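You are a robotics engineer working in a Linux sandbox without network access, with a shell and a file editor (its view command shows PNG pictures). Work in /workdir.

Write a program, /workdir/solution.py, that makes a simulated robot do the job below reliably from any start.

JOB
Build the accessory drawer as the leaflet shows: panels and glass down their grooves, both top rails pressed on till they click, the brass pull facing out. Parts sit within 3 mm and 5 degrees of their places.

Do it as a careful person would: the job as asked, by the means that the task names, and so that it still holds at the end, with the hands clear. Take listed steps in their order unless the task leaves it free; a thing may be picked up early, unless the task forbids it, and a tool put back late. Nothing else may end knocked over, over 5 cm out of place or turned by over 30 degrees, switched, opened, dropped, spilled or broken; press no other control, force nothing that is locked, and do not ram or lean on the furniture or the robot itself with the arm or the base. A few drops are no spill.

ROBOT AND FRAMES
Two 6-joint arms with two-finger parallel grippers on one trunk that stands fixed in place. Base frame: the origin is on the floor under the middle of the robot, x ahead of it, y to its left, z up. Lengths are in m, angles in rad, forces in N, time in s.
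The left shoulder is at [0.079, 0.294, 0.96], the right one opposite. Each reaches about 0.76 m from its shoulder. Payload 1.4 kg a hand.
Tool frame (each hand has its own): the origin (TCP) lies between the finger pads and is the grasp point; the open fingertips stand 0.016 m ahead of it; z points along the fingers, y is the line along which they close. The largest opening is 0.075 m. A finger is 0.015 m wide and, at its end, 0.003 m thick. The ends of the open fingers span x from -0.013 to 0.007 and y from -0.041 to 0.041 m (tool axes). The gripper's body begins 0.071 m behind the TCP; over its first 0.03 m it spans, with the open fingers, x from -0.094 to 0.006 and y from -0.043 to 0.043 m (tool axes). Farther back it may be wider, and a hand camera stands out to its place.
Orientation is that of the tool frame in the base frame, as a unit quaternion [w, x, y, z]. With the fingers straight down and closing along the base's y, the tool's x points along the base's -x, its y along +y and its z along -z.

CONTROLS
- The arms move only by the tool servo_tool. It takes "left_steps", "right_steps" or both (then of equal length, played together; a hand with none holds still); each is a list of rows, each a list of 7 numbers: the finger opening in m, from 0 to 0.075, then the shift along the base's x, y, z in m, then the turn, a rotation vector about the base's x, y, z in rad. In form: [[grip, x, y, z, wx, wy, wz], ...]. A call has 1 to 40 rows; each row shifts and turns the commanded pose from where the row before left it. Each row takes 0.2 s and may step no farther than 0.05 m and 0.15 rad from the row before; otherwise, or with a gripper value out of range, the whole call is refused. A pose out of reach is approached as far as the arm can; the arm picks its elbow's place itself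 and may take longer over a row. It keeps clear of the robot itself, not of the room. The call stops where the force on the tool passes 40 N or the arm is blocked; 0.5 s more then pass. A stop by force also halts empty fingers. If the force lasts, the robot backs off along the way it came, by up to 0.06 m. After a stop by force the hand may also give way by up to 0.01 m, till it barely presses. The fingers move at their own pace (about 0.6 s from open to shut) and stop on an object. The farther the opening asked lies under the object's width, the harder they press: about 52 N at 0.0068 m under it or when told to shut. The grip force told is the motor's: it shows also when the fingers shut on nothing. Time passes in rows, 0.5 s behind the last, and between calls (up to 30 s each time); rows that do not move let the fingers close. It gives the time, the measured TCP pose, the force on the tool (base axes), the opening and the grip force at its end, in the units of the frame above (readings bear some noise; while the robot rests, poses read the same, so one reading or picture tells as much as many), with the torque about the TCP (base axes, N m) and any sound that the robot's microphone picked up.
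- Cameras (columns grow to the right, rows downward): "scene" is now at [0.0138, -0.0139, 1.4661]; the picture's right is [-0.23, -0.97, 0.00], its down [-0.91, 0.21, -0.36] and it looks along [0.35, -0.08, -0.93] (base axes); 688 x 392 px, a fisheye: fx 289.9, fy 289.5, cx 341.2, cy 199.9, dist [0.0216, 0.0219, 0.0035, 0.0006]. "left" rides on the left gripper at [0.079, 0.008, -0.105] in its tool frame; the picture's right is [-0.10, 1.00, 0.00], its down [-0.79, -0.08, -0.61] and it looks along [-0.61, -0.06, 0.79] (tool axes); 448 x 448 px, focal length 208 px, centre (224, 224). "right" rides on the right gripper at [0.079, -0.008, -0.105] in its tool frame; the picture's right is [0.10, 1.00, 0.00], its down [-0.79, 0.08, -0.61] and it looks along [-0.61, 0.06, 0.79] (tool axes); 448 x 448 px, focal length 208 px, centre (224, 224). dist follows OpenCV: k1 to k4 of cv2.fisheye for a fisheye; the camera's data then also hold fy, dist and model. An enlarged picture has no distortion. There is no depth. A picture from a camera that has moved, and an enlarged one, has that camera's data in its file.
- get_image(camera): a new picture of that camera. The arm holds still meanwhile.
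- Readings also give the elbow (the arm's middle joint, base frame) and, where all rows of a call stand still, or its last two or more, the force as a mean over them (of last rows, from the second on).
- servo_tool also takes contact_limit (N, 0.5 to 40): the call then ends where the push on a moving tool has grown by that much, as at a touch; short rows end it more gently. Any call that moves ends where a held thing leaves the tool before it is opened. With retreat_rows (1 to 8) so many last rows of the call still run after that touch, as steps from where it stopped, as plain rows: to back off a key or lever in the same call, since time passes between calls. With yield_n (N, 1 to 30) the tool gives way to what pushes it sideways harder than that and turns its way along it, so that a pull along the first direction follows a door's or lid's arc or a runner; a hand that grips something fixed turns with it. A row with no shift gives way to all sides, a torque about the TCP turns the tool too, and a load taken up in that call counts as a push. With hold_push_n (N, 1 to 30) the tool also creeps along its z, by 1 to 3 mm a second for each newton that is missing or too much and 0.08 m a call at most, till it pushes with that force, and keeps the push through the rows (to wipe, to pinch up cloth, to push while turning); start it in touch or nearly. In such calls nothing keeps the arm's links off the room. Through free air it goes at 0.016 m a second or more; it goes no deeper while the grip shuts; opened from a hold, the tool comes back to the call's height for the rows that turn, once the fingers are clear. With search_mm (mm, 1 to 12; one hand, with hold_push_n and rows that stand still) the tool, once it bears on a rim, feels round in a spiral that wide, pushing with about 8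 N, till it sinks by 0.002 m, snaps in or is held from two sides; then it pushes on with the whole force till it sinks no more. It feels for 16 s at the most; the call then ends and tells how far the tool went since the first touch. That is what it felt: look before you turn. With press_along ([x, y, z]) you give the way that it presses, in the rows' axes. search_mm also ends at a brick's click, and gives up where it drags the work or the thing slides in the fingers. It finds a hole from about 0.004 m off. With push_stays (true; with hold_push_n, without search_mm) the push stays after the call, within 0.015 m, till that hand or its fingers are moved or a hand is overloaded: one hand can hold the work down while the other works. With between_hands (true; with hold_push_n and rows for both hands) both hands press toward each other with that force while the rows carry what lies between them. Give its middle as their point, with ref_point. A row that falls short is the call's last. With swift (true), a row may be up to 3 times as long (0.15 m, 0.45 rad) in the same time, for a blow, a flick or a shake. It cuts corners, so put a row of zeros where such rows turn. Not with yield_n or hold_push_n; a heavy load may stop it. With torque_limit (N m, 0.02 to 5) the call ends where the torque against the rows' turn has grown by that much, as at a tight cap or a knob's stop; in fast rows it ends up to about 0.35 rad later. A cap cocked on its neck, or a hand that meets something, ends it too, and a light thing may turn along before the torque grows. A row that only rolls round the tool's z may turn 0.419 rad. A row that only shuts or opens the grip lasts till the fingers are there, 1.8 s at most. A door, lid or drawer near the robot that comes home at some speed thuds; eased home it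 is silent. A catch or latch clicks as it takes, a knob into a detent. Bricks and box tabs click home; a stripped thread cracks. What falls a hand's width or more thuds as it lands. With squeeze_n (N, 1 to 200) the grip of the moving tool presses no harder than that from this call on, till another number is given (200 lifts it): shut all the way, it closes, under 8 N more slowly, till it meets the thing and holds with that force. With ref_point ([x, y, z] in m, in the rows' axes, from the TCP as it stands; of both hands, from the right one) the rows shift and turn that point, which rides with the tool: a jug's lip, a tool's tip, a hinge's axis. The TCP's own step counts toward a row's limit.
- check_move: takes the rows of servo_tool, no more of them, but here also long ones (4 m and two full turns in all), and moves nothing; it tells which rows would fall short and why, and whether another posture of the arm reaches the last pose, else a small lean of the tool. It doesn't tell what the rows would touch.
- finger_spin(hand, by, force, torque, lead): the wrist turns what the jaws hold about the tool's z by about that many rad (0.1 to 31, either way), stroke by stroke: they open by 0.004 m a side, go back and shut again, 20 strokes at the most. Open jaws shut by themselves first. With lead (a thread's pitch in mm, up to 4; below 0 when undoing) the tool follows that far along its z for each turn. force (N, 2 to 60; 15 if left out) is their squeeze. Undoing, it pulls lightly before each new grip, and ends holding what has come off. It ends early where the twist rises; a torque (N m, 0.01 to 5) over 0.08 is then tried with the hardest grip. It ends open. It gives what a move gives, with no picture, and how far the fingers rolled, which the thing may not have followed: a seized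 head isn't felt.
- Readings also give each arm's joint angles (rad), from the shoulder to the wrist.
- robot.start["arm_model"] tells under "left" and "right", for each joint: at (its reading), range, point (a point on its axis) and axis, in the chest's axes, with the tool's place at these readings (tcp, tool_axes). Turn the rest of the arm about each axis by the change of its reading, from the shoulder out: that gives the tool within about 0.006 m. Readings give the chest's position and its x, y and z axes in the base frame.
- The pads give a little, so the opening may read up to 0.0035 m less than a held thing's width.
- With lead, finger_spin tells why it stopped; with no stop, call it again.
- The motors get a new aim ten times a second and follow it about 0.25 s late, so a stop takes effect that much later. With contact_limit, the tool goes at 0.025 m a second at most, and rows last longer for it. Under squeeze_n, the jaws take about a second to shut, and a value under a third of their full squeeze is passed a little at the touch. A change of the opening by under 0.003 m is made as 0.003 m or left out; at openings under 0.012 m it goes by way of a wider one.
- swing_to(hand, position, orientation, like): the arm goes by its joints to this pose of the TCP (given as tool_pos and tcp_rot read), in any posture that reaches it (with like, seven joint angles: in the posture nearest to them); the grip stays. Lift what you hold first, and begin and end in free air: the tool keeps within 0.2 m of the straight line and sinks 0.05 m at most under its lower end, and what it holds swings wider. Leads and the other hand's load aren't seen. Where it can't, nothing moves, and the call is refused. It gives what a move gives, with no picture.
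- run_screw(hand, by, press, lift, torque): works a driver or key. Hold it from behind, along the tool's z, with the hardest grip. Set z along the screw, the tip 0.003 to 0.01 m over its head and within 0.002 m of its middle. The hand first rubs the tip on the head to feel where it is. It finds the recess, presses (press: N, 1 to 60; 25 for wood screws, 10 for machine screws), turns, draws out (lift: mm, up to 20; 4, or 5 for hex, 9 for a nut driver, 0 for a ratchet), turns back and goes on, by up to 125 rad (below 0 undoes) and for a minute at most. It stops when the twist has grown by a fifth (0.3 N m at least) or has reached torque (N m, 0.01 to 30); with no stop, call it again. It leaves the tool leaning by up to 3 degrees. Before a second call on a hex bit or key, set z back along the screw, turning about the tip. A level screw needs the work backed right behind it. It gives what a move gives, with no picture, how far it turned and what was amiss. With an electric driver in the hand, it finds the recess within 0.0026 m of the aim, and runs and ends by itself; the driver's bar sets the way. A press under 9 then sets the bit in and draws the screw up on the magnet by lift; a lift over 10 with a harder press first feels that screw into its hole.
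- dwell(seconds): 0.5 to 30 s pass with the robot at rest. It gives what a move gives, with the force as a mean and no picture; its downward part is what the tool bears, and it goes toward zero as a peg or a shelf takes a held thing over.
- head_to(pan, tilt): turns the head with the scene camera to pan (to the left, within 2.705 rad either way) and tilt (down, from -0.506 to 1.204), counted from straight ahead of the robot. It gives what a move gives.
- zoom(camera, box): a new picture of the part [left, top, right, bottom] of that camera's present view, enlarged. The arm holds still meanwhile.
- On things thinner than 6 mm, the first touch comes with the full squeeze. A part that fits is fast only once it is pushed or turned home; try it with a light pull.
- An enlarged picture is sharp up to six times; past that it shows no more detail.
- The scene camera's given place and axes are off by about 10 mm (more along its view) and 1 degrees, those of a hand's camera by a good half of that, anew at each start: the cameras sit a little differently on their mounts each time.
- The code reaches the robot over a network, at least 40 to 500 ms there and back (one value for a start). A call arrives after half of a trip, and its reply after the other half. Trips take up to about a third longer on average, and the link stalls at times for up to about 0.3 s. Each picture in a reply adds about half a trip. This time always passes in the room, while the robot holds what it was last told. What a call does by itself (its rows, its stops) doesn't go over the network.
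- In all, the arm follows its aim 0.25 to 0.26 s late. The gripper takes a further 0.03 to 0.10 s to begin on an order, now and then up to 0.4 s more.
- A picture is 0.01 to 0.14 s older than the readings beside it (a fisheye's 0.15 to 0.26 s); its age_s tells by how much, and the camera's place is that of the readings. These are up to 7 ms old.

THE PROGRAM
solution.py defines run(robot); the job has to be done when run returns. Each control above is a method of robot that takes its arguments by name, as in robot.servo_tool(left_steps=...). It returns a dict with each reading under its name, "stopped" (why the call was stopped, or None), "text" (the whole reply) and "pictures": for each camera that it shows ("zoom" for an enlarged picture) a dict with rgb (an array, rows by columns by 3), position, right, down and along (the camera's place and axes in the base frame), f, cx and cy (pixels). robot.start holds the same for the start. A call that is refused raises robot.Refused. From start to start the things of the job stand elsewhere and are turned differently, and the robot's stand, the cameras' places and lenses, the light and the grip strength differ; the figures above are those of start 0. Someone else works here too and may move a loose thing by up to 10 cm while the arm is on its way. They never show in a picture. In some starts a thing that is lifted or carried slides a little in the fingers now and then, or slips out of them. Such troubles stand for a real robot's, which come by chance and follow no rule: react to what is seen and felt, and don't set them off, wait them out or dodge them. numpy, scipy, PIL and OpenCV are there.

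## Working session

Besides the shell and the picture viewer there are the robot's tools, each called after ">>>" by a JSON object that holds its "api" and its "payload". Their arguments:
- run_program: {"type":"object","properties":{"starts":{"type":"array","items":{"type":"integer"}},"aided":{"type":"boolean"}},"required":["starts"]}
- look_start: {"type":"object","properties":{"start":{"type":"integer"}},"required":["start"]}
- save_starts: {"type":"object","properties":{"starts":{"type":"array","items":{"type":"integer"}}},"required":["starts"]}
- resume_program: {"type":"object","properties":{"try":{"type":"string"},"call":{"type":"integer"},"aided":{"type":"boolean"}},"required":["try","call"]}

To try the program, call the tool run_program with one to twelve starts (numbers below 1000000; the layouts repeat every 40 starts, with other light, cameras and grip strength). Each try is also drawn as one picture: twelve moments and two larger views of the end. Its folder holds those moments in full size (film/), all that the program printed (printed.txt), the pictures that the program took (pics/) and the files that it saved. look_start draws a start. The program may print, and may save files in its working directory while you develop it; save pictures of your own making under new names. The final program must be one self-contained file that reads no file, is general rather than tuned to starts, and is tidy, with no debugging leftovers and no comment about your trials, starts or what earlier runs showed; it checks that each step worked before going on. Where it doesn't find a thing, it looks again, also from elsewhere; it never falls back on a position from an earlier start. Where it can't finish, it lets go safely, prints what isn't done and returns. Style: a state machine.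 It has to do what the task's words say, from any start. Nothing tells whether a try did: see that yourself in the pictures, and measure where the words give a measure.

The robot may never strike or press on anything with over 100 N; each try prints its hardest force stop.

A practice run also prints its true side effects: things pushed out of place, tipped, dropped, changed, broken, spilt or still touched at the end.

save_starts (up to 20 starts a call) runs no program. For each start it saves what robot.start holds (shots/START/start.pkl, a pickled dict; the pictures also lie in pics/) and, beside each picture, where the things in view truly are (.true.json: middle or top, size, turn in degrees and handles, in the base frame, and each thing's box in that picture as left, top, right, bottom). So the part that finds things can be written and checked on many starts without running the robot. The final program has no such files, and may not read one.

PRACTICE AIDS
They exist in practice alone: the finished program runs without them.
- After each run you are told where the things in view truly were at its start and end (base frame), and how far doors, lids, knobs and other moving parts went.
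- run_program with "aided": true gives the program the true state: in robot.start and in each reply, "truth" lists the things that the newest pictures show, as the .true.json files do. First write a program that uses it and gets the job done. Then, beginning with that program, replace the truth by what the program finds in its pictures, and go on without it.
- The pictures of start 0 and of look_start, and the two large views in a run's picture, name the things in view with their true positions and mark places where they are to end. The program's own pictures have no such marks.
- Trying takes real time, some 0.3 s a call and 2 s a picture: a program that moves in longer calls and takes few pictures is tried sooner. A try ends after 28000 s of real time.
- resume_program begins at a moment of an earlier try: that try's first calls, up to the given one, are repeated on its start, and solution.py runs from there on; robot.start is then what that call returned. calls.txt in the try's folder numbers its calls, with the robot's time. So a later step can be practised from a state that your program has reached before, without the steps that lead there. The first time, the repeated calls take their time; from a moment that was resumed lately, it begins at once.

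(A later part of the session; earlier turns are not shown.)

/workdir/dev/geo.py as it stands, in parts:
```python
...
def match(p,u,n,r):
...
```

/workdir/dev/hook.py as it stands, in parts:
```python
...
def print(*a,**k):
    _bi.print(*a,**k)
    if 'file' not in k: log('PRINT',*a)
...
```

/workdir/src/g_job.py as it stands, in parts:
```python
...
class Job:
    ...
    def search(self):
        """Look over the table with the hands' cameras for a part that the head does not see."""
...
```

```bash
cd /workdir && export OMP_NUM_THREADS=1; cat > dev/enters.py <<'EOF'
import glob,re,sys,numpy as np,collections
C=collections.Counter()
for f in sorted(glob.glob('runs/'+sys.argv[1]+'*/dbg.txt')):
    st=None; seq=[]; name=''
    def flush():
        global seq
        if seq:
            k=sum(s.startswith('E') for s in seq); C[name.split()[-1],k]+=1
            if k>int(sys.argv[2]): print(f.split('/')[1],name,' '.join(seq))
        seq=[]
    for l in open(f):
        if l.startswith('TASK'): flush(); name=re.match(r'TASK (.*?) (left|right)',l).group(1)
        m=re.match(r'\d+ \d+s ([A-Z_]+)',l)
        if m:
            st=m.group(1)
            if st=='ALIGN' and seq: seq.append('|')
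        m=re.search(r'OFF \[(.*?)\].*lead \[(.*?)\]',l)
        if m and st in('LOWER','ENTER'):
            o=[float(x) for x in m.group(1).split()]; seq.append('%s%.0f/%.0f(%s)'%(st[0],o[2],o[5],m.group(2).split()[2][:-1]))
    flush()
print(sorted(C.items()))
EOF
python3 dev/enters.py '02[2-8]' 1 | cut -c1-200 | tail -70
```

```text
022_start0 brass pull E11/11(-1) E5/5(-0) L0/1(-5)
022_start2 first side panel E64/64(1) | E71/72(-7) | E71/73(-4) | E70/73(-7) | E72/73(-9) | E71/73(-7) | E71/73(-9) | E70/73(-2) | E64/64(-1) | L14/14(-16) L14/14(-33) L14/14(-48)
022_start3 first side panel E67/68(-2) E64/65(-3) L-0/0(-7)
022_start35 second side panel E68/68(5) E64/64(5) L0/2(0) L0/2(-4) L0/1(-9)
022_start35 glass pane E67/68(1) E63/64(-0) L0/3(-5) L0/2(-10) L0/0(-14)
022_start35 first top rail E4/9(-9) | E2/2(-5)
022_start36 first side panel E68/72(-2) | E68/72(0) | E67/72(-4) | E68/72(-1) | E65/65(4) L0/2(-1) L0/2(-6) L0/2(-11)
022_start37 glass pane E68/70(-7) E66/70(-12) | E64/63(2) L5/4(-3) L0/1(-8)
022_start38 second top rail E4/6(-0) E0/2(-2)
022_start5 first side panel E72/73(-12) | E72/73(-13) | E72/73(-14) | E63/64(-6) L0/2(-10) L0/2(-14) L0/2(-19)
022_start7 second top rail E9/9(-8) | E2/2(-2)
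022_start7 brass pull E14/14(-8) | E11/11(-2) E5/5(-1) L1/0(-6)
022_start8 second top rail E8/6(-2) E2/1(-4)
023_start2 first side panel E69/72(-4) | E66/66(2) L0/3(-4) L0/3(-9) L0/0(-13)
023_start47 first top rail E7/7(-7) E1/2(-8)
023_start53 first top rail E9/9(-6) | E9/9(-10) | E2/2(-2)
023_start53 second top rail E5/4(-3) E2/1(-4)
023_start55 first top rail E7/6(-8) E2/0(-9)
023_start55 brass pull E12/12(-7) E3/3(-5) L1/0(-9)
024_start56 second side panel E68/73(-7) | E65/67(-1) L0/2(-5) L0/1(-10)
024_start56 first top rail E9/9(-5) | E9/9(-9) | E2/1(-2)
024_start57 second side panel E70/72(-0) | E64/65(2) L0/2(-2) L0/2(-7) L0/-0(-11)
024_start58 back panel E69/72(-8) | E68/70(-3) E63/65(-4) L0/0(-8)
024_start58 first side panel E68/69(-6) E62/63(-6) L0/1(-10)
024_start58 glass pane E67/69(-4) E62/64(-4) L-0/0(-8)
024_start58 second top rail E8/8(-9) | E5/4(-3) L1/0(-7)
024_start59 first top rail E8/9(-9) | E1/2(-3)
024_start61 second top rail E6/6(-7) E1/1(-7)
024_start61 brass pull E12/12(-1) E4/4(1) L1/1(-3)
024_start63 first side panel E70/72(-9) | E64/65(-2) L0/2(-6) L0/2(-11) L-0/1(-16)
024_start63 second top rail E6/5(-1) E2/1(-2)
024_start64 back panel E69/72(-3) | E65/67(2) L-0/2(-3) L-0/1(-7)
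024_start64 first side panel E64/63(-1) L1/2(-6) L0/1(-10) | E62/63(-5) L0/0(-9)
025_start26 first side panel E72/72(-11) | E64/65(-7) L0/-0(-11)
026_start0 back panel E69/69(-7) E64/65(-9) L0/2(-13) L-0/0(-17)
026_start35 back panel E66/69(1) E63/66(-0) L0/3(-5) L-0/1(-9)
027_start26 first side panel E70/72(-9) | E66/66(-6) L-0/-0(-10)
028_start69 first top rail E6/7(-2) E2/3(-4) L1/2(-10)
028_start71 second top rail E5/4(-3) E2/1(-4)
028_start72 back panel E67/68(-4) E62/63(-4) L-0/3(-8) L-0/3(-14) L-0/-0(-17)
028_start72 glass pane E65/69(-3) E63/67(-4) L0/4(-10) L0/0(-14)
028_start72 second top rail E12/9(-9) | E9/9(-13) | E7/6(-9) E2/1(-10)
028_start73 first side panel E68/73(-3) | E68/70(-5) E59/61(-2) L0/2(-7) L0/2(-11) L-0/-0(-15)
028_start73 glass pane E64/68(-5) E61/64(-4) L0/3(-9) L0/2(-14)
028_start74 second side panel E68/69(-7) E66/69(-11) | E68/69(-10) E67/69(-15) | E68/68(-6) E67/68(-10) L33/55(-57) | E64/66(-2) L20/44(-40)
028_start74 first top rail E7/7(-9) E1/0(-9)
028_start75 brass pull E12/12(-7) E2/2(-3) L1/1(-8)
028_start76 first side panel E68/70(0) E64/66(-1) L1/4(-7) L1/4(-13) L1/3(-19)
028_start76 first top rail E9/7(-10) | E1/3(-4)
028_start77 first side panel E68/70(-7) E61/62(-6) L0/2(-11) L0/2(-16) L0/-0(-20)
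028_start77 first top rail E10/9(-3) | E5/3(-1) E2/0(-3)
028_start78 back panel E66/68(1) E64/65(1) L-0/1(-3)
[(('pane', 1), 36), (('pane', 2), 4), (('pane', 3), 1), (('panel', 1), 143), (('panel', 2), 17), (('panel', 3), 2), (('panel', 4), 1), (('panel', 5), 1), (('panel', 7), 1), (('panel', 9), 1), (('pull'
```

```bash
cd /workdir && ls && wc -l src/*.py && cat dev/mk
```

```text
dev
pics
runs
shots
solution.py
src
start0
   349 src/a_geom.py
   390 src/b_vision.py
   195 src/c_arm.py
   502 src/d_world.py
   126 src/e_move.py
   427 src/f_plan.py
   362 src/g_job.py
  2351 total
#!/bin/sh
cd /workdir; cat src/*.py dev/rec.py dev/hook.py $@ > solution.py; python3 -m pyflakes solution.py 2>/dev/null; python3 -c "import runpy; runpy.run_path('solution.py')"
```

```bash
cd /workdir && cat src/g_job.py
```

```text
# ---------------------------------------------------------------- the state machine

class Job:
    """Each state is a method that returns the next state, or None at the end."""
    STEADY = spread(0.4, 0.8)
    ARRIVED = spread(0.8, 3)
    PATIENCE = 8

    def __init__(self, robot):
        self.robot = robot
        self.world = World(robot)
        self.mover = Mover(self.world)
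        self.planner = Planner(self.world)
        self.task = self.watcher = self.offset = self.allowance = None
        self.troubles = self.misses = 0
        self.head_angles = cycle([(0, 1.06), (-0.15, 1.0), (0.1, 1.1)])

    def run(self):
        state = self.wake
        while state is not None:
            try:
                state = state()
            except (Trouble, self.robot.Refused) as trouble:
                print('%s: %s' % (state.__name__, trouble))
                self.troubles += 1
                state = self.recover if self.troubles < 2 * self.PATIENCE else None
        left = [part.name for part in self.world.to_do]
        print('Not done: %s.' % ', '.join(left) if left else 'The drawer is built.')

    # looking and deciding

    def wake(self):
        for arm in self.world.arms:
            calibrated = self.world.calibrate_hand(arm)
            self.mover.park(arm)
            if not calibrated:
                self.world.calibrate_hand(arm)
        return self.survey

    def survey(self):
        for pan, tilt in islice(self.head_angles, 3):
            self.world.update(self.robot.head_to(pan=pan, tilt=tilt))
            if self.world.survey():
                return self.look_round
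        print('The work board and the drawer floor were not found.')
        return None

    def look_round(self):
        for arm in sorted(self.world.arms, key=lambda arm: arm is not self.watcher):
            self.mover.park(arm)
        self.task = None
        if self.troubles >= self.PATIENCE or not self.world.to_do:
            return None
        if not self.world.refresh():
            self.troubles += 1
            return self.survey
        return self.plan if self.world.to_do[0].found else self.search

    def search(self):
        """Look over the table with the hands' cameras for a part that the head does not see."""
        world, part = self.world, self.world.to_do[0]
        for arm in world.arms:
            for y, heading in ((0.5, 30), (0.25, 0), (0.0, -30)):
                turn = tool_turn(arm.side * heading * DEG + 0.5 * np.sin(2 * self.troubles), -10 * DEG)
                self.mover.travel(arm, pose(turn, (0.47, arm.side * y, BOARD_TOP + 0.17)))
                views = world.hand_views(arm)
                world.observe(views, world.marks())
                if world.find_part(part, views, arm):
                    return self.plan
            self.mover.park(arm)
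        raise Trouble('the %s is not to be seen' % part.name)

    def plan(self):
        self.task = self.planner.next_transfer()
        if self.task is None:
            raise Trouble('no hand can bring the %s to its place' % self.world.to_do[0].name)
        return self.approach

    # taking hold

    def approach(self):
        task, arm, thing = self.task, self.task.arm, self.task.thing
        if not task.giver:
            self.mover.park(self.world.other(arm))
        arm.grip = task.opening
        self.mover.travel(arm, task.over_thing(thing.DEPTH + 0.04))
        if self.world.examine(arm, thing) < 0.45:
            raise Trouble('the %s is not where it was seen' % thing.name)
        if task.giver or near(task.origin, thing.world, 4 if thing.fallen else 8 + 4 * min(self.troubles, 2), 12):
            self.mover.straight(arm, task.over_thing(thing.DEPTH + 0.04))
            return self.straddle if task.opening == WIDEST else self.descend
        self.troubles += 0.5
        return self.plan

    def descend(self):
        task, arm, thing = self.task, self.task.arm, self.task.thing
        for height in (thing.DEPTH + 0.012, 0.001, 0, 0):
            self.mover.straight(arm, task.over_thing(height))
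            if self.world.glance(arm, thing, thing.doubt / 16) < 0.35 and height > thing.DEPTH:
                raise Trouble('the %s has moved' % thing.name)
            if near(task.over_thing(0), arm.hand.world, 3, (1 if height else 2.5) + 120 * thing.DEPTH):
                return self.grasp
        if not near(task.over_thing(0), arm.hand.world, 5, 6.5):
            raise Trouble('the fingers do not get round the %s' % thing.name)
        self.mover.relax(arm)
        return self.grasp

    def straddle(self):
        """Bring the fingers down over a lying panel, which they barely span."""
        task, arm, panel = self.task, self.task.arm, self.task.thing
        lined_up, tips = False, np.array([[0, 0, 0.016]])
        clear = (abs(apply(task.take, tips)[0, 1]) + panel.shape.half[1] + 0.007) / abs(task.take[1, 2])
        for _ in range(12):
            self.mover.straight(arm, task.over_thing(-2.5 * MM if lined_up else clear), 0.04)
            if self.world.glance(arm, panel, panel.doubt / 16) < 0.35:
                raise Trouble('the %s has moved' % panel.name)
            offset = inv(task.over_thing(0)) @ arm.hand.world
            _, aside, deeper = (apply(offset, tips) - tips)[0]
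            if deeper > -0.7 * MM and abs(aside) < 2.5 * MM:
                return self.grasp
            if lined_up and abs(aside) > 2 * MM:
                self.mover.relax(arm)
            lined_up = abs(aside) < (2 if lined_up else 0.8) * MM and offset[1, 1] > np.cos(3 * DEG)
        raise Trouble('the fingers do not get round the %s' % panel.name)

    def push(self):
        task = self.task
        self.mover.straight(task.arm, task.over_goal(0) @ inv(task.origin) @ task.thing.world @ task.hold, 0.03)
        task.thing.local = task.over_goal(0)
        return self.release

    def grasp(self):
        task, arm, thing = self.task, self.task.arm, self.task.thing
        if isinstance(task, Push):
            return self.push
        self.mover.set_grip(arm, 0)
        if not task.gripped:
            raise Trouble('the fingers did not shut squarely on the %s' % thing.name)
        if thing is self.world.drawer:
            return self.drag
        begun = task.entered
        slip = to_twist(inv(arm.hand.world) @ task.over_thing(0)) * [0, 1, 0, 1, 0, 1]
        thing.parent, thing.local, arm.load = arm.hand, from_twist(slip) @ inv(task.hold), thing
        if task.giver:
            task.giver.arm.load = None
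            self.mover.let_go(task.giver.arm, task.giver.opening, along_fingers=True)
            self.mover.park(task.giver.arm)
        return self.watch if begun else self.lift

    def offer(self):
        """Hold a panel out to the other hand, which is to take it with a better grasp."""
        arm = self.task.arm
        for tool, task in islice(self.planner.handovers(self.task), 6 * self.task.setbacks, 60, 2):
            if self.mover.can_travel(arm, tool):
                self.mover.travel(arm, tool)
                self.mover.straight(arm, tool)
                self.check_load()
                self.task = task
                return self.approach
        raise Trouble('the %s cannot be handed over' % self.task.thing.name)

    def drag(self):
        """Slide the drawer along its path, correcting each step by where it has got to."""
        world, arm, drawer = self.world, self.task.arm, self.world.drawer
        for step, frame in enumerate(world.board.world @ np.r_[self.task.goal[1:], self.task.goal[-1:]]):
            before = arm.hand.world
            self.mover.straight(arm, frame @ inv(drawer.world) @ before, 0.04)
            turn = yaw_of(arm.hand.world @ inv(before))
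            drawer.local = flat_pose(*arm.hand.world[:2, 3], turn) @ inv(flat_pose(*before[:2, 3], 0)) @ drawer.local
            lost = step % 2 and world.best_pose(drawer, [drawer.local], drawer.DOUBT, [world.close_view(drawer.box)]) < 0.45
            if lost or not near(arm.aim, arm.tool, 25, 70):
                raise Trouble('the drawer does not follow the hand')
        return self.release

    def check_load(self):
        part_shows, marks_show = self.world.see_load(self.task.arm)
        if not self.task.gripped or part_shows < 0.3:
            raise Trouble('the %s does not show in the hand' % self.task.thing.name)
        if marks_show < 0.45:
            raise Trouble('the drawer is not where it was seen')

    def lift(self):
        self.mover.lift_clear(self.task.arm)
        self.check_load()
        self.mover.draw_in(self.task.arm)
        return self.carry

    # setting down

    def move_over_goal(self, height, aside=(0, 0)):
        self.mover.straight(self.task.arm, self.task.over_goal(height) @ shift(*aside) @ inv(self.task.thing.local), 0.04)

    def measure(self, doubt=None):
        """Find how far the part's ends are from the goal."""
        task, part = self.task, self.task.thing
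        if self.world.compare(task, self.watcher, doubt) < 0.55:
            self.world.locate(self.watcher)
            if self.world.compare(task, self.watcher, self.ARRIVED) < 0.45:
                raise Trouble('the %s or its place is not where it should be' % part.name)
        self.offset = part.offset_from(task.over_goal(0))

    def carry(self):
        task = self.task
        if not task.base:
            return self.offer
        self.mover.travel(task.arm, task.over_goal(task.entry + 0.032) @ inv(task.thing.local))
        self.check_load()
        return self.watch if task.entry else self.lay_down

    def lay_down(self):
        for height in (0.008, 0.0):
            self.move_over_goal(height)
        return self.release

    def watch(self):
        """Bring the free hand's camera to where it sees the part go in."""
        self.watcher, free = self.task.arm, self.world.other(self.task.arm)
        free.grip = WIDEST
        for tool in self.planner.lookouts(self.task):
            if self.mover.can_travel(free, tool):
                self.watcher = free
                self.task.lookouts.append(tool)
                self.mover.travel(free, tool)
                self.world.locate(free)
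                break
        self.world.clicks = self.misses = 0
        self.allowance = np.zeros(2)
        return self.tell_way_round if isinstance(self.task.thing, Pull) else self.align

    def tell_way_round(self):
        task, part = self.task, self.task.thing
        self.measure(self.ARRIVED)
        believed = part.local
        self.world.confirm(part, [task.arm, self.watcher])
        if near(believed, part.local, 90, 10):
            return self.align
        task.origin = task.origin @ HALF_TURN
        self.troubles += 1
        return self.put_back

    def align(self):
        task, part = self.task, self.task.thing
        for attempt in range(12):
            self.measure(self.STEADY if attempt else self.ARRIVED)
            gaps = self.offset[:, 2] - task.entry
            if task.entered:
                return self.lower
            roll = to_twist(inv(task.over_goal(0)) @ part.world)[0]
            sideways = abs(self.offset[:, :2] - self.allowance) / part.PLAY
            error = max(sideways.max(), np.ptp(gaps) / (1.5 * MM), abs(roll) / DEG)
            if error < 1 + attempt / 8 and gaps.max() < 0.008:
                return self.enter
            self.move_over_goal(task.entry + (0.0045 if error < 4 else 0.009), self.allowance)
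        raise Trouble('the %s cannot be held over its place' % part.name)

    def enter(self):
        """Go down into the guides; after a miss, allow for the way in which the part strayed."""
        task = self.task
        for _ in range(2):
            heights = self.offset[:, 2]
            self.mover.rise(task.arm, task.entry - 0.009 - heights.mean(), 0.03)
            self.measure(2 * self.STEADY)
            if task.entered:
                return self.lower
            if self.offset[:, 2].max() > task.entry - 0.0012:
                break
        self.misses += 1
        if self.misses > 4:
            raise Trouble('the %s does not go in' % task.thing.name)
        self.allowance = (self.allowance - 0.7 * self.offset[:, :2].mean(0)).clip(-1.5 * MM, 1.5 * MM)
        self.mover.relax(task.arm)
        self.mover.rise(task.arm, task.entry + 0.008 - self.offset[:, 2].min())
        return self.align

    def lower(self):
        clicks = self.task.thing.CLICKS
        for enough in (0.0012, 0.0012, 0.0018):
            if self.offset[:, 2].max() < (0.003 if clicks else enough):
                break
            self.mover.rise(self.task.arm, -self.offset[:, 2].mean() - 0.004, 0.04)
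            self.measure()
        if not self.task.entered:
            raise Trouble('the %s has left its guides' % self.task.thing.name)
        return self.press if clicks else self.release

    def press(self):
        for force in (14, 22, 30):
            if not self.world.clicks:
                self.mover.press(self.task.arm, force)
        return self.release

    def release(self):
        self.mover.let_go(self.task.arm, self.task.opening)
        if self.task.base is self.world.drawer:
            return self.check
        self.troubles += 0.5
        return self.look_round

    def check(self):
        part = self.task.thing
        self.measure()
        if (abs(self.offset) > np.array([2.8, 2, 2]) * MM).any():
            raise Trouble('the %s does not sit in its place' % part.name)
        if isinstance(part, Pull) and not self.world.confirm(part, [self.task.arm, self.watcher]):
            raise Trouble('the %s sits askew or the wrong way round' % part.name)
        if part.CLICKS and not self.world.clicks and self.offset[:, 2].mean() > 0.7 * MM:
            raise Trouble('the %s has not clicked home' % part.name)
        part.parent, part.local, part.done = self.world.drawer, self.task.goal, True
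        self.troubles = 0
        return self.look_round

    # when something went wrong

    def recover(self):
        task = self.task
        if task and task.giver and task.giver.arm.load:
            self.task = task.giver
            self.mover.let_go(task.arm, task.opening, along_fingers=True)
            return self.recover
        if task and task.arm.load:
            task.setbacks += 1
            self.mover.set_grip(task.arm, 0)
            if task.arm.opening > task.width / 4 and task.setbacks < 7:
                return {5: self.put_back if task.base else self.put_down, 6: self.put_down}.get(task.setbacks, self.regain)
        if task and task not in task.thing.failures:
            task.thing.failures.append(task)
        if task and (task.arm.load or not task.arm.parked):
            opening = max(task.opening, task.arm.opening + 0.01 * (task.arm.grip == 0))
            self.mover.let_go(task.arm, opening, task.along_fingers and not task.arm.load)
        return self.look_round

    def regain(self):
        """With the part still in the hand: get clear, look again, and go on or take it back."""
        task, arm = self.task, self.task.arm
        self.mover.park(self.world.other(arm))
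        self.mover.relax(arm)
        if clearance(arm.load.hull, self.world.obstacles(arm.hand)) < 0.015:
            self.mover.lift_clear(arm)
        self.world.follow_drawer(self.world.overview())
        self.check_load()
        if task.base and (task.setbacks > 2 or np.isinf(arm.strain(task.over_goal(task.entry) @ inv(arm.load.local)))):
            task.turn_back(self.world.board)
        return self.carry

    def put_back(self):
        """Set the part down where it came from."""
        task = self.task
        task.turn_back(self.world.board)
        self.mover.park(self.world.other(task.arm))
        self.mover.travel(task.arm, task.over_goal(0.04) @ inv(task.thing.local))
        return self.lay_down

    def put_down(self):
        """With no way back, lower the part onto whatever is under it."""
        arm, drops = self.task.arm, np.arange(0, 0.4, 0.002)
        free = clearance(apply(arm.hand.world, arm.laden_hull) - drops[:, None, None] * [0, 0, 1], self.world.obstacles(arm.hand))
        self.mover.rise(arm, -drops[(free < 0).argmax()], 0.04)
        return self.release


def run(robot):
    Job(robot).run()
```

```bash
cd /workdir && cat src/a_geom.py
```

```text
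"""Builds the accessory drawer: back, sides, glass, top rails, brass pull.

Every part has an edge model that is fitted to the pictures of the head and hand
cameras. A part is carried to just above its place, steered in by sight from two
sides, lowered, and checked again after the hand has left it.
"""
from functools import cached_property
from itertools import cycle, islice, product

import cv2
import numpy as np
from scipy.optimize import least_squares
from scipy.spatial.transform import Rotation

MM = 0.001
DEG = np.pi / 180
HANDS = ('left', 'right')
BOARD_TOP = 0.748
WIDEST = 0.075


# ---------------------------------------------------------------- poses

def rot(vector):
    return cv2.Rodrigues(np.asarray(vector, float).reshape(3))[0]


def rot_x(angle):
    return rot([angle, 0, 0])


def rot_y(angle):
    return rot([0, angle, 0])


def rot_z(angle):
    return rot([0, 0, angle])


def rotvec(matrix):
    return Rotation.from_matrix(matrix).as_rotvec()


def pose(turn=np.eye(3), place=(0, 0, 0)):
    out = np.eye(4)
    out[:3, :3] = turn
    out[:3, 3] = place
    return out


def shift(x=0.0, y=0.0, z=0.0):
    return pose(place=(x, y, z))


def spot(x, y, z, yaw=0):
    """A level pose, from millimetres and degrees."""
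    return pose(rot_z(yaw * DEG), np.array([x, y, z]) * MM)


def raised(frames, height):
    return shift(z=height) @ frames


def drawn_back(tools, distance, along_fingers):
    return tools @ shift(z=-distance) if along_fingers else raised(tools, distance)


def flat_pose(x, y, yaw, z=BOARD_TOP):
    return pose(rot_z(yaw), (x, y, z))


def inv(frame):
    return np.linalg.inv(frame)


def from_twist(twist):
    return pose(rot(twist[:3]), twist[3:])


def to_twist(frame):
    return np.r_[rotvec(frame[:3, :3]), frame[:3, 3]]


def twist_map(frame):
    """Takes a small twist of the parent to the same twist in this frame's own axes."""
    lever = np.eye(6)
    lever[3:, :3] = np.cross(np.eye(3), frame[:3, 3]).T
    return np.kron(np.eye(2), frame[:3, :3].T) @ lever


def between(start, end, share):
    return start @ from_twist(share * to_twist(inv(start) @ end))


def apply(frame, points):
    return points @ np.swapaxes(frame[..., :3, :3], -1, -2) + frame[..., None, :3, 3]


def yaw_of(frame):
    return np.arctan2(frame[..., 1, 0], frame[..., 0, 0])


def near(one, other, degrees, millimetres):
    twist = to_twist(inv(one) @ other)
    return norm(twist[:3]) < degrees * DEG and norm(twist[3:]) < millimetres * MM


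def norm(vectors):
    return np.linalg.norm(vectors, axis=-1)


def spread(degrees, millimetres):
    """Covariance of a pose from its standard deviations about and along its axes."""
    deviations = np.r_[np.ones(3) * degrees * DEG, np.ones(3) * millimetres * MM]
    return np.diag(deviations ** 2 + 1e-14)


def tool_turn(yaw, lean):
    """Fingers down, leaning by `lean` toward the heading `yaw`."""
    return rot_z(yaw) @ rot_y(np.pi - lean)


# ---------------------------------------------------------------- shapes (in mm)

def rectangle(x0, x1, y0, y1, z):
    return [(x0, y0, z), (x1, y0, z), (x1, y1, z), (x0, y1, z)]


def block(x0, x1, y0, y1, z0, z1):
    return np.array(rectangle(x0, x1, y0, y1, z0) + rectangle(x0, x1, y0, y1, z1), float)


def chain(points):
    return list(zip(points[:-1], points[1:]))


def loop(points):
    return chain(list(points) + [points[0]])


def prism_lines(near, far):
    return loop(near) + loop(far) + list(zip(near, far))


def block_lines(corners):
    return prism_lines(corners[:4], corners[4:])


def points_along(lines, step):
    """Points on the lines, the lines' directions there, and a rank to thin them by."""
    lines = np.array(lines, float).reshape(-1, 2, 3)
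    way = lines[:, 1] - lines[:, 0]
    counts = np.ceil(norm(way) / step).astype(int)
    line = np.repeat(np.arange(len(lines)), counts)
    index = np.arange(len(line))
    share = (index - (np.cumsum(counts) - counts)[line] + 0.5) / counts[line]
    return ((lines[line, 0] + way[line] * share[:, None]) * MM,
            way[line] / norm(way[line])[:, None], index * 0.618034 % 1)


class Shape:
    """Convex blocks that hide and obstruct, and the edges that show in pictures."""
    FACES = np.array([(0, 1, 2), (4, 5, 6), (0, 1, 5), (1, 2, 6), (2, 3, 7), (3, 0, 4)])

    def __init__(self, blocks, lines=(), tint=None, clear=False, coarse=8):
        self.corners = np.array(blocks, float) * MM
        a, b, c = np.moveaxis(self.corners[:, self.FACES], 2, 0)
        normal = np.cross(b - a, c - a)
        outward = np.sign((normal * (a - self.corners.mean(1, keepdims=True))).sum(2))
        normal *= (outward / norm(normal))[..., None]
        self.planes = np.concatenate([normal, -(normal * a).sum(2, keepdims=True)], 2)
        self.points, self.tangents, self.rank = points_along(lines, 1)
        every = self.corners.reshape(-1, 3)
        ribs = points_along([line for b in blocks for line in block_lines(b)], coarse)[0]
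        self.hull = np.unique(np.vstack([ribs, every]).round(4), axis=0)
        self.half = every.max(0)
        self.box = block(*np.c_[every.min(0), every.max(0)].ravel())
        self.tint = tint
        self.clear = clear


GREEN = np.array([-60.0, 60.0, 0.0])
AMBER = np.array([15.0, 0.0, -15.0])
DARK = np.array([-15.0, -15.0, -15.0])
FLOOR_TOP, POST_TOP, PIN_TOP, PANEL_HALF, NOTCH, RACK_TOP = 16, 88, 97, 35.6, 6, 13.6
HOLES = (-104, 104)


def post_parts(groove):
    """Blocks and lines of a corner post, measured inward from the drawer's corner."""
    side, lead, mouth = 4.4, 1.5, POST_TOP - 5
    blocks = [block(9, 13, 4, 8, POST_TOP, PIN_TOP)]
    for extra, top in ((0, mouth), (lead, POST_TOP)):
        a, b = side + extra, groove + extra
        blocks += [block(0, 16.4 - extra, 0, 16.4 - extra, 1, top), block(0, 22, 0, 11 - b, 1, top),
                   block(0, 11 - a, 0, 22, 1, top), block(11 + a, 22, 11 + b, 22, 1, top)]
    a, b, core = side + lead, groove + lead, 16.4 - lead
    outline = [(0, 0), (22, 0), (22, 11 - b), (core, 11 - b), (core, core), (11 - a, core), (11 - a, 22), (0, 22)]
    lines = loop([(x, y, POST_TOP) for x, y in outline]) + loop(rectangle(11 + a, 22, 11 + b, 22, POST_TOP))
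    lines += [((x, y, FLOOR_TOP), (x, y, POST_TOP)) for x in (0, 22) for y in (0, 22)]
    for s in (-1, 1):
        lines += [((22, 11 + s * groove, FLOOR_TOP), (22, 11 + s * groove, mouth)),
                  ((11 + s * side, 22, FLOOR_TOP), (11 + s * side, 22, mouth))]
    return np.array(blocks), np.array(lines, float)


def drawer_shape():
    blocks = [block(-149.8, 149.8, -109.8, 109.8, 0, FLOOR_TOP - 0.2)]
    lines = loop(blocks[0][4:]) + loop(rectangle(-149.8, 149.8, -109.8, 109.8, 0.7))
    lines += loop(rectangle(-126, 126, -86, 86, FLOOR_TOP + 0.4))
    for sy, groove in ((1, 4.4), (-1, 2.3)):
        for sx in (1, -1):
            for whole, piece in zip((blocks, lines), post_parts(groove)):
                whole += list(piece * [-sx, -sy, 1] + [150 * sx, 110 * sy, 0])
    return Shape(blocks, lines)


def board_shape():
    fittings = [block(-278, -222, -138, -134, 0, 16)]
    for x, half, places in ((215, 2, (-90, 90)), (280, 4, (-90, 90)), (-215, 4, (-30, 90)), (-280, 4, (-30, 90))):
        fittings += [block(x + s * (half + 0.8), x + s * (half + 6.6), y - 7.8, y + 7.8, 0, RACK_TOP)
                     for y in places for s in (-1, 1)]
    fittings += [block(x - 19.8, x + 19.8, y - 6.8, y + 6.8, 0, 8) for x in (-355, 355) for y in (-60, 60)]
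    lines = loop(rectangle(-437.5, 437.5, -167.5, 167.5, 0.2)) + [line for b in fittings for line in block_lines(b)]
    return Shape([block(-440, 440, -170, 170, -8, 0)] + fittings, lines, coarse=50)


def table_shape():
    return Shape([block(140, 1200, -1200, 1200, 600, 740)], coarse=500)


def trunk_shape():
    return Shape([block(-200, 150, -430, 430, 600, 872), block(-100, 70, -80, 80, 872, 1130)], coarse=500)


def backdrop_shape():
    """The clothes and the leaflet behind the board."""
    return Shape([block(-500, 500, 195, 600, -8, 87), block(190, 700, 225, 600, -8, 260)], coarse=500)


def panel_shape(half):
    body = block(-half, half, -4, 4, -PANEL_HALF, PANEL_HALF)
    lines = [line for y in (-4, 4) for s in (-1, 1) for line in (
        ((2 - half, y, s * PANEL_HALF), (half - 2, y, s * PANEL_HALF)),
        ((s * half, y, 2 - PANEL_HALF), (s * half, y, PANEL_HALF - 2)))]
    return Shape([body], lines + lines[1::2])


def glass_shape():
    top, notch = PANEL_HALF, PANEL_HALF - NOTCH
    outline = [(-133, -top), (133, -top), (133, top), (27.5, top),
               (24.5, notch), (-24.5, notch), (-27.5, top), (-133, top)]
    blocks = [block(-133, 133, -2, 2, -top, notch)] + [block(27.5 * s, 133 * s, -2, 2, 0, top) for s in (-1, 1)]
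    return Shape(blocks, prism_lines(*([(x, y, z) for x, z in outline] for y in (-2, 2))), GREEN, clear=True)


def rail_shape():
    body = block(-109.9, 109.9, -10.9, 10.9, -5.9, 5.9)
    lines = block_lines(body)
    lines += [line for line in lines if line[0][0] == line[1][0]]
    for x in HOLES:
        for z in (-6, 6):
            lines += loop([(x + 3.3 * np.cos(a), 3.3 * np.sin(a), z) for a in np.arange(24) * np.pi / 12]) * 6
    return Shape([body], lines, AMBER)


def pull_shape():
    outline = [(-12.4, -4.7), (-12.25, 8.75), (12.25, 8.75), (12.4, -9), (10.9, -9), (9.2, -6.6), (9.2, 5.4),
               (4.6, 5.4), (4.6, -6.6), (2.9, -9), (1.2, -9), (1.2, 5.4), (-9.5, 5.4), (-9.5, -4.7)]
    near, far = ([(x, y, z) for y, z in outline] for x in (-24, 24))
    blocks = [block(-24, 24, y0, y1, z, 9) for y0, y1, z in (
        (-12.5, 12.5, 5.4), (-12.5, -9.5, -4.7), (1.2, 4.6, -6.6), (9.2, 12.5, -6.6), (1.2, 2.9, -9), (10.9, 12.5, -9))]
    return Shape(blocks, loop(near) + loop(far) + list(zip(near[:4], far[:4])), AMBER)


def finger_shape(side):
    levels = [(15.8, -5, 2.6), (4, -16, 4.7), (-11.3, -25.8, 7.45), (-41, -45, 19.8), (-55, -100, 25), (-70, -100, 25)]
    cuts = [rectangle(back, 6, 0, side * thick, z) for z, back, thick in levels]
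    outline = [(6, side * thick, z) for z, _, thick in levels[3::-1]] + [(6, 0, 15.8)]
    outline += [(back, 0, z) for z, back, _ in levels[:4]]
    return Shape([np.array(a + b, float) for a, b in chain(cuts)], chain(outline), DARK, coarse=12)


def palm_shape():
    return Shape([block(-100, 7, -50, 50, -94, -65), block(-72, -16, -28, 28, -195, -94),
                  block(-16, 82, -14, 14, -128, -117)], coarse=20)


class Body:
    """A frame whose pose is estimated, perhaps riding on another and with a shape."""

    def __init__(self, shape=None, parent=None, frame=np.eye(4)):
        self.shape = shape
        self.parent = parent
        self.expect(frame, spread(0, 0))

    def expect(self, frame, cov):
        """Set what is believed of the pose before the next pictures are fitted."""
        self.local = self.prior = frame
        self.cov = self.prior_cov = cov

    def loosen(self, cov):
        self.expect(self.local, self.cov + cov)

    def attach(self, parent):
        frame = self.world if parent is None else inv(parent.world) @ self.world
        self.parent = parent
        self.expect(frame, self.cov)

    def rides_on(self, other):
        return self is other or (self.parent is not None and self.parent.rides_on(other))

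    @property
    def world(self):
        return self.local if self.parent is None else self.parent.world @ self.local

    @property
    def box(self):
        return apply(self.world, self.shape.box)

    @property
    def blocks(self):
        return apply(self.world, self.shape.corners)

    @property
    def hull(self):
        return apply(self.world, self.shape.hull)

    @property
    def planes(self):
        return self.shape.planes @ inv(self.world)


def clearance(points, bodies, margins=0.0, enough=0.05):
    """Least distance, beyond their margins, of each set of points (..., n, 3) from the bodies."""
    flat = points.reshape(-1, 3).astype(np.float32)
    least = np.full(len(flat), enough, np.float32)
    for body in bodies:
        box = body.box
        close = np.flatnonzero(((flat > box.min(0) - enough) & (flat < box.max(0) + enough)).all(1))
        if len(close):
            spots = flat[close].T
            found = least[close]
            for planes in body.planes.astype(np.float32):
                found = np.minimum(found, (planes[:, :3] @ spots + planes[:, 3:]).max(0))
            least[close] = found
    return (least.reshape(points.shape[:-1]) - margins).min(-1)
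```

```bash
cd /workdir && sed -n 1,110p src/f_plan.py; cat src/e_move.py
```

```text
# ---------------------------------------------------------------- planning

def pinches():
    """Tool poses with the fingertips at the origin, and a cost for how they lean."""
    return [(spot(0, 0, 6 * abs(np.sin(lean * DEG)), flip) @ pose(tool_turn(0, lean * DEG)) @ spot(0, 0, -16),
             (lean / 25) ** 2) for lean, flip in product(range(-28, 50, 7), (0, 180))]


class Grasps:
    """Tool poses in a thing's frame: as the fingers come to it, and once they have shut on it."""
    SPAN = {Panel: 60, Rail: 90, Pull: 15}
    STYLES = {  # height of the fingertips in mm, roll and skew against the part in degrees, cost
        Panel: [(6, 0, 0, 0)],
        Rail: [(-4.2, 0, 0, 0), (-1, 0, 0, 3), (2.3, 0, 0, 10), (-4.2, 0, 25, 6), (-4.2, 0, -25, 6)],
        Pull: [(-2.5, 0, 0, 0), (-1, 0, 0, 0.5), (-1, -5, 0, 2), (1, -5, 0, 5)]}

    def __init__(self, *rows):
        self.take, self.hold, self.width, gape, self.cost = map(np.array, zip(*rows))
        self.opening = self.width + gape

    def like(self, frame, task):
        """Which grasps, on a thing in this pose, turn the hand much as in that transfer."""
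        return ((frame @ self.take) * (task.origin @ task.take))[:, :3, :3].sum((1, 2)) > 1 + 2 * np.cos(18 * DEG)

    @classmethod
    def from_above(cls, part):
        span, (length, width, height) = cls.SPAN[type(part)], 2 * part.shape.half
        gape = 0.024 if isinstance(part, Panel) else 0.015
        for tool, cost in pinches():
            for along, (tips, roll, skew, extra) in product(range(-span, span + 1, 15), cls.STYLES[type(part)]):
                yield (spot(along, 0, tips, skew) @ pose(rot_x(roll * DEG)) @ tool, spot(along, 0, tips) @ tool,
                       width, gape, cost + extra + (along / min(35, 0.7 * span)) ** 2)
            for along in (0, 30, -30) * isinstance(part, Rail):
                on_its_side = pose(rot_x(-90 * DEG)) @ spot(along, 0, 0) @ tool
                yield on_its_side, on_its_side, height, gape, cost + 8 + abs(along) / 30
        for roll, heading in product(range(0, 360, 6), (90, -90) * isinstance(part, Pull)):
            endwise = pose(rot_x(roll * DEG) @ tool_turn(heading * DEG, 0)) @ spot(0, 0, -12)
            yield endwise, endwise, length, gape, 8

    @staticmethod
    def across(panel):
        """From a face, with the fingers on the two long edges, or one of them in the glass's notch."""
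        length, thickness, height = panel.shape.half / MM
        alongs = [0] + [way * along for along in np.arange(35, length - 9, 12) for way in (1, -1)]
        depths = [(6, 0), (2.5, 1), (-0.3, 3), (-1.6, 5)]
        for (tool, cost), face, along, (under, extra) in product(pinches(), (90, -90), alongs, depths):
            cut = NOTCH * (panel.shape.clear and not along)
            hold = spot(0, 0, -cut / 2) @ pose(rot_x(face * DEG)) @ spot(along, 0, -thickness - under) @ tool
            yield hold @ spot(0, 0, -1.5), hold, (2 * height - cut) * MM, 0.012, cost + extra + (along / 60) ** 2

    @staticmethod
    def behind(panel, way):
        """With the fingers at one end, to push the panel along its length."""
        length, thickness, _ = panel.shape.half / MM
        for (tool, cost), face, tips in product(pinches(), (90, -90), (-4, 0.5)):
            take, hold = (pose(rot_x(face * DEG)) @ spot(-way * (length + gap), 0, tips - thickness) @ tool for gap in (24, 8))
            yield take, hold, 0.03, 0, cost

    @staticmethod
    def at_rim(panel, sides, alongs=(0,)):
        """By the faces, from the edges that lie so many degrees round from the top one."""
        for (tool, cost), side, along in product(pinches(), sides, alongs):
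            hold = pose(rot_y(side * DEG)) @ shift(along, 0, panel.shape.half[0 if side % 180 else 2] - panel.DEPTH) @ tool
            yield hold, hold, 2 * panel.shape.half[1], 0.028, cost + (along / 0.06) ** 2

    @staticmethod
    def on_drawer(with_back):
        places = [(spot(x, y, 60, yaw), 0.022) for x in (-139, 139) for y in (-99, 99) for yaw in (0, 90)]
        places += [(spot(x, 99, 60), 0.008) for x in (-70, 0, 70)] * with_back
        for (place, width), (tool, cost) in product(places, pinches()):
            yield place @ tool, place @ tool, width, 0.02, cost


class Transfer:
    """One hand takes a thing with one grasp to a goal on the drawer or on the board, or else to the other hand."""

    def __init__(self, thing, arm, grasps, index, base=None, goal=None, entry=0.0):
        self.thing, self.arm, self.index, self.base, self.goal, self.entry = thing, arm, index, base, goal, entry
        self.origin = thing.world
        self.along_fingers = thing.fallen or thing.parent is not None
        self.setbacks, self.lookouts, self.giver = 0, [], None
        self.take, self.hold = grasps.take[index], grasps.hold[index]
        self.width, self.opening = grasps.width[index], min(grasps.opening[index], WIDEST)

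    def over_thing(self, height):
        return drawn_back(self.thing.world @ self.take, height, self.along_fingers)

    def over_goal(self, height):
        return raised(self.base.world @ self.goal, height)

    def turn_back(self, board):
        """Make the part's rack, or the place that it came from, the goal."""
        self.base, self.goal, self.entry = board, self.thing.rack, RACK_TOP * MM
        if self.goal is None:
            self.goal, self.entry = inv(board.world) @ self.origin, 0.0

    @property
    def entered(self):
        return self.base is not None and self.thing.in_guides(self.over_goal(0), self.entry)

    @property
    def gripped(self):
        return max(self.width - 3.5 * MM, self.width / 4) < self.arm.opening < self.width + 1.5 * MM


class Push(Transfer):
    """The fingers shove the thing to its goal without shutting on it."""


class Planner:
# ---------------------------------------------------------------- moving

class Trouble(Exception):
    """A step did not go as expected."""


class Mover:
    """Moves one arm at a time, to poses that are meant truly and not as read."""

    def __init__(self, world):
        self.world = world

    def send(self, arm, rows, **options):
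        for first in range(0, len(rows), 40):
            batch = rows[first:first + 40]
            reply = self.world.robot.servo_tool(**{arm.name + '_steps': batch}, **options)
            self.world.update(reply)
            for row in batch:
                arm.aim = pose(rot(row[4:]) @ arm.aim[:3, :3], arm.aim[:3, 3] + row[1:4])
            if reply['stopped']:
                arm.aim = arm.tool
                raise Trouble('the %s arm was stopped: %s' % (arm.name, reply['stopped']))

    def stand(self, arm, count, **options):
        self.send(arm, [[float(arm.grip), 0, 0, 0, 0, 0, 0]] * count, **options)

    def set_grip(self, arm, opening):
        arm.grip = min(opening, WIDEST)
        self.stand(arm, 2)

    def straight(self, arm, tool, speed=0.06):
        if (arm.tool - arm.aim)[2, 3] > 0.035 and tool[2, 3] < arm.hand.world[2, 3]:
            raise Trouble('the %s hand is held up' % arm.name)
        self.send(arm, rows_through([arm.tool, arm.tool_at(arm.within_reach(tool))], arm.grip, speed))

    def rise(self, arm, height, speed=0.06):
        self.straight(arm, raised(arm.hand.world, height), speed)

    def lift_clear(self, arm):
        """Raise the load straight out of whatever stands around it."""
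        heights = np.arange(0.035, 0.12, 0.02)
        free = clearance(arm.load.hull + heights[:, None, None] * [0, 0, 1], self.world.obstacles(arm.hand))
        self.rise(arm, heights[np.minimum(free, 0.008).argmax()])

    def draw_in(self, arm):
        """Bring a load from the table's edge in over the board while it is still low."""
        board = self.world.board.world
        lacking = -0.09 - (inv(board) @ arm.load.world)[1, 3]
        for inward, aside in product(np.arange(min(lacking, 0.1), 0.025, -0.02), (0, 0.04, -0.04, 0.08, -0.08)):
            tools = np.array([shift(*board[:3, :2] @ [aside, inward] * share) @ arm.hand.world for share in np.linspace(0.2, 1, 9)])
            if arm.strain(tools[-1]) < 6 and clearance(apply(tools, arm.laden_hull), self.world.obstacles(arm.hand)).min() > 0.012:
                return self.straight(arm, tools[-1])

    def let_go(self, arm, opening, along_fingers=False):
        """Open the fingers and draw them away."""
        self.relax(arm)
        if arm.load:
            arm.load.attach(None)
        arm.load = None
        self.set_grip(arm, opening)
        above = drawn_back(arm.hand.world, 0.055, along_fingers)
        self.straight(arm, above)
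        if not near(above, arm.hand.world, 10, 12):
            self.straight(arm, above)
        arm.aim = arm.tool

    def relax(self, arm):
        """Take back what the soft arm was told beyond what it touches."""
        if not near(arm.aim, arm.tool, 1, 2):
            self.send(arm, rows_through([arm.aim, arm.tool], arm.grip, 0.06))

    def press(self, arm, force):
        """Push straight down with this force, and ease off again."""
        self.stand(arm, 8, hold_push_n=force, press_along=[0, 0, -1])
        self.stand(arm, 12, hold_push_n=1, press_along=[0, 0, -1])
        arm.aim = arm.tool

    def sweep(self, arm, stops):
        """Readings along a path that is straight in the joints between these stops."""
        return [arm.tool_at(a + (b - a) * share) for a, b in chain(stops)
                for share in np.linspace(0, 1, int(abs(b - a).max() / 0.04) + 2)]

    def lifted(self, arm, angles, height):
        """Stops on the way straight up from these joint angles, until the tool is at this height."""
        tool = arm.tool_at(angles)
        rises = np.arange(height - tool[2, 3], 0, -0.04)[::-1]
        return [angles] + [arm.nearest_angles(raised(tool, rise)) for rise in rises]

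    def route(self, arm, angles):
        """Rows that lead to these joint angles over whatever lies between, or None."""
        points = arm.laden_hull
        obstacles = self.world.obstacles(arm.hand) + self.world.other(arm).bodies
        best = (-np.inf, None)
        for height in BOARD_TOP + np.array([0, 0.08, 0.12, 0.15, 0.18, 0.21, 0.24, 0.28, 0.32]):
            path = self.sweep(arm, self.lifted(arm, arm.angles, height) + self.lifted(arm, angles, height)[::-1])
            truly = np.array([tool @ arm.correction(tool) for tool in path])
            spots = apply(truly, points)
            free = clearance(spots, obstacles)
            wanted = np.min([free[end] + 0.2 * norm((spots - spots[end])[..., :2]).max(1) for end in (0, -1)], 0)
            spare = (free - np.minimum(wanted - 0.004, 0.025)).min()
            if spare > best[0] and free.min() > min(0.004, free[0], free[-1]) - 0.003:
                best = spare, path
            if best[0] >= 0:
                break
        return best[1] and rows_through([arm.tool] + best[1][1:], arm.grip, 0.15 if arm.load else 0.2)

    def can_travel(self, arm, tool):
        """Whether there is a way to this pose on which the robot does not meet itself."""
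        rows = self.route(arm, arm.within_reach(tool))
        return rows and 'would meet' not in self.world.robot.check_move(**{arm.name + '_steps': rows[:40]})['text']

    def travel_to(self, arm, angles):
        rows = self.route(arm, angles)
        if not rows:
            raise Trouble('the %s arm has no free way' % arm.name)
        self.send(arm, rows)
        arm.aim = arm.tool

    def travel(self, arm, tool):
        self.travel_to(arm, arm.within_reach(tool))

    def park(self, arm):
        if not arm.parked:
            self.travel_to(arm, arm.rest_angles)
```

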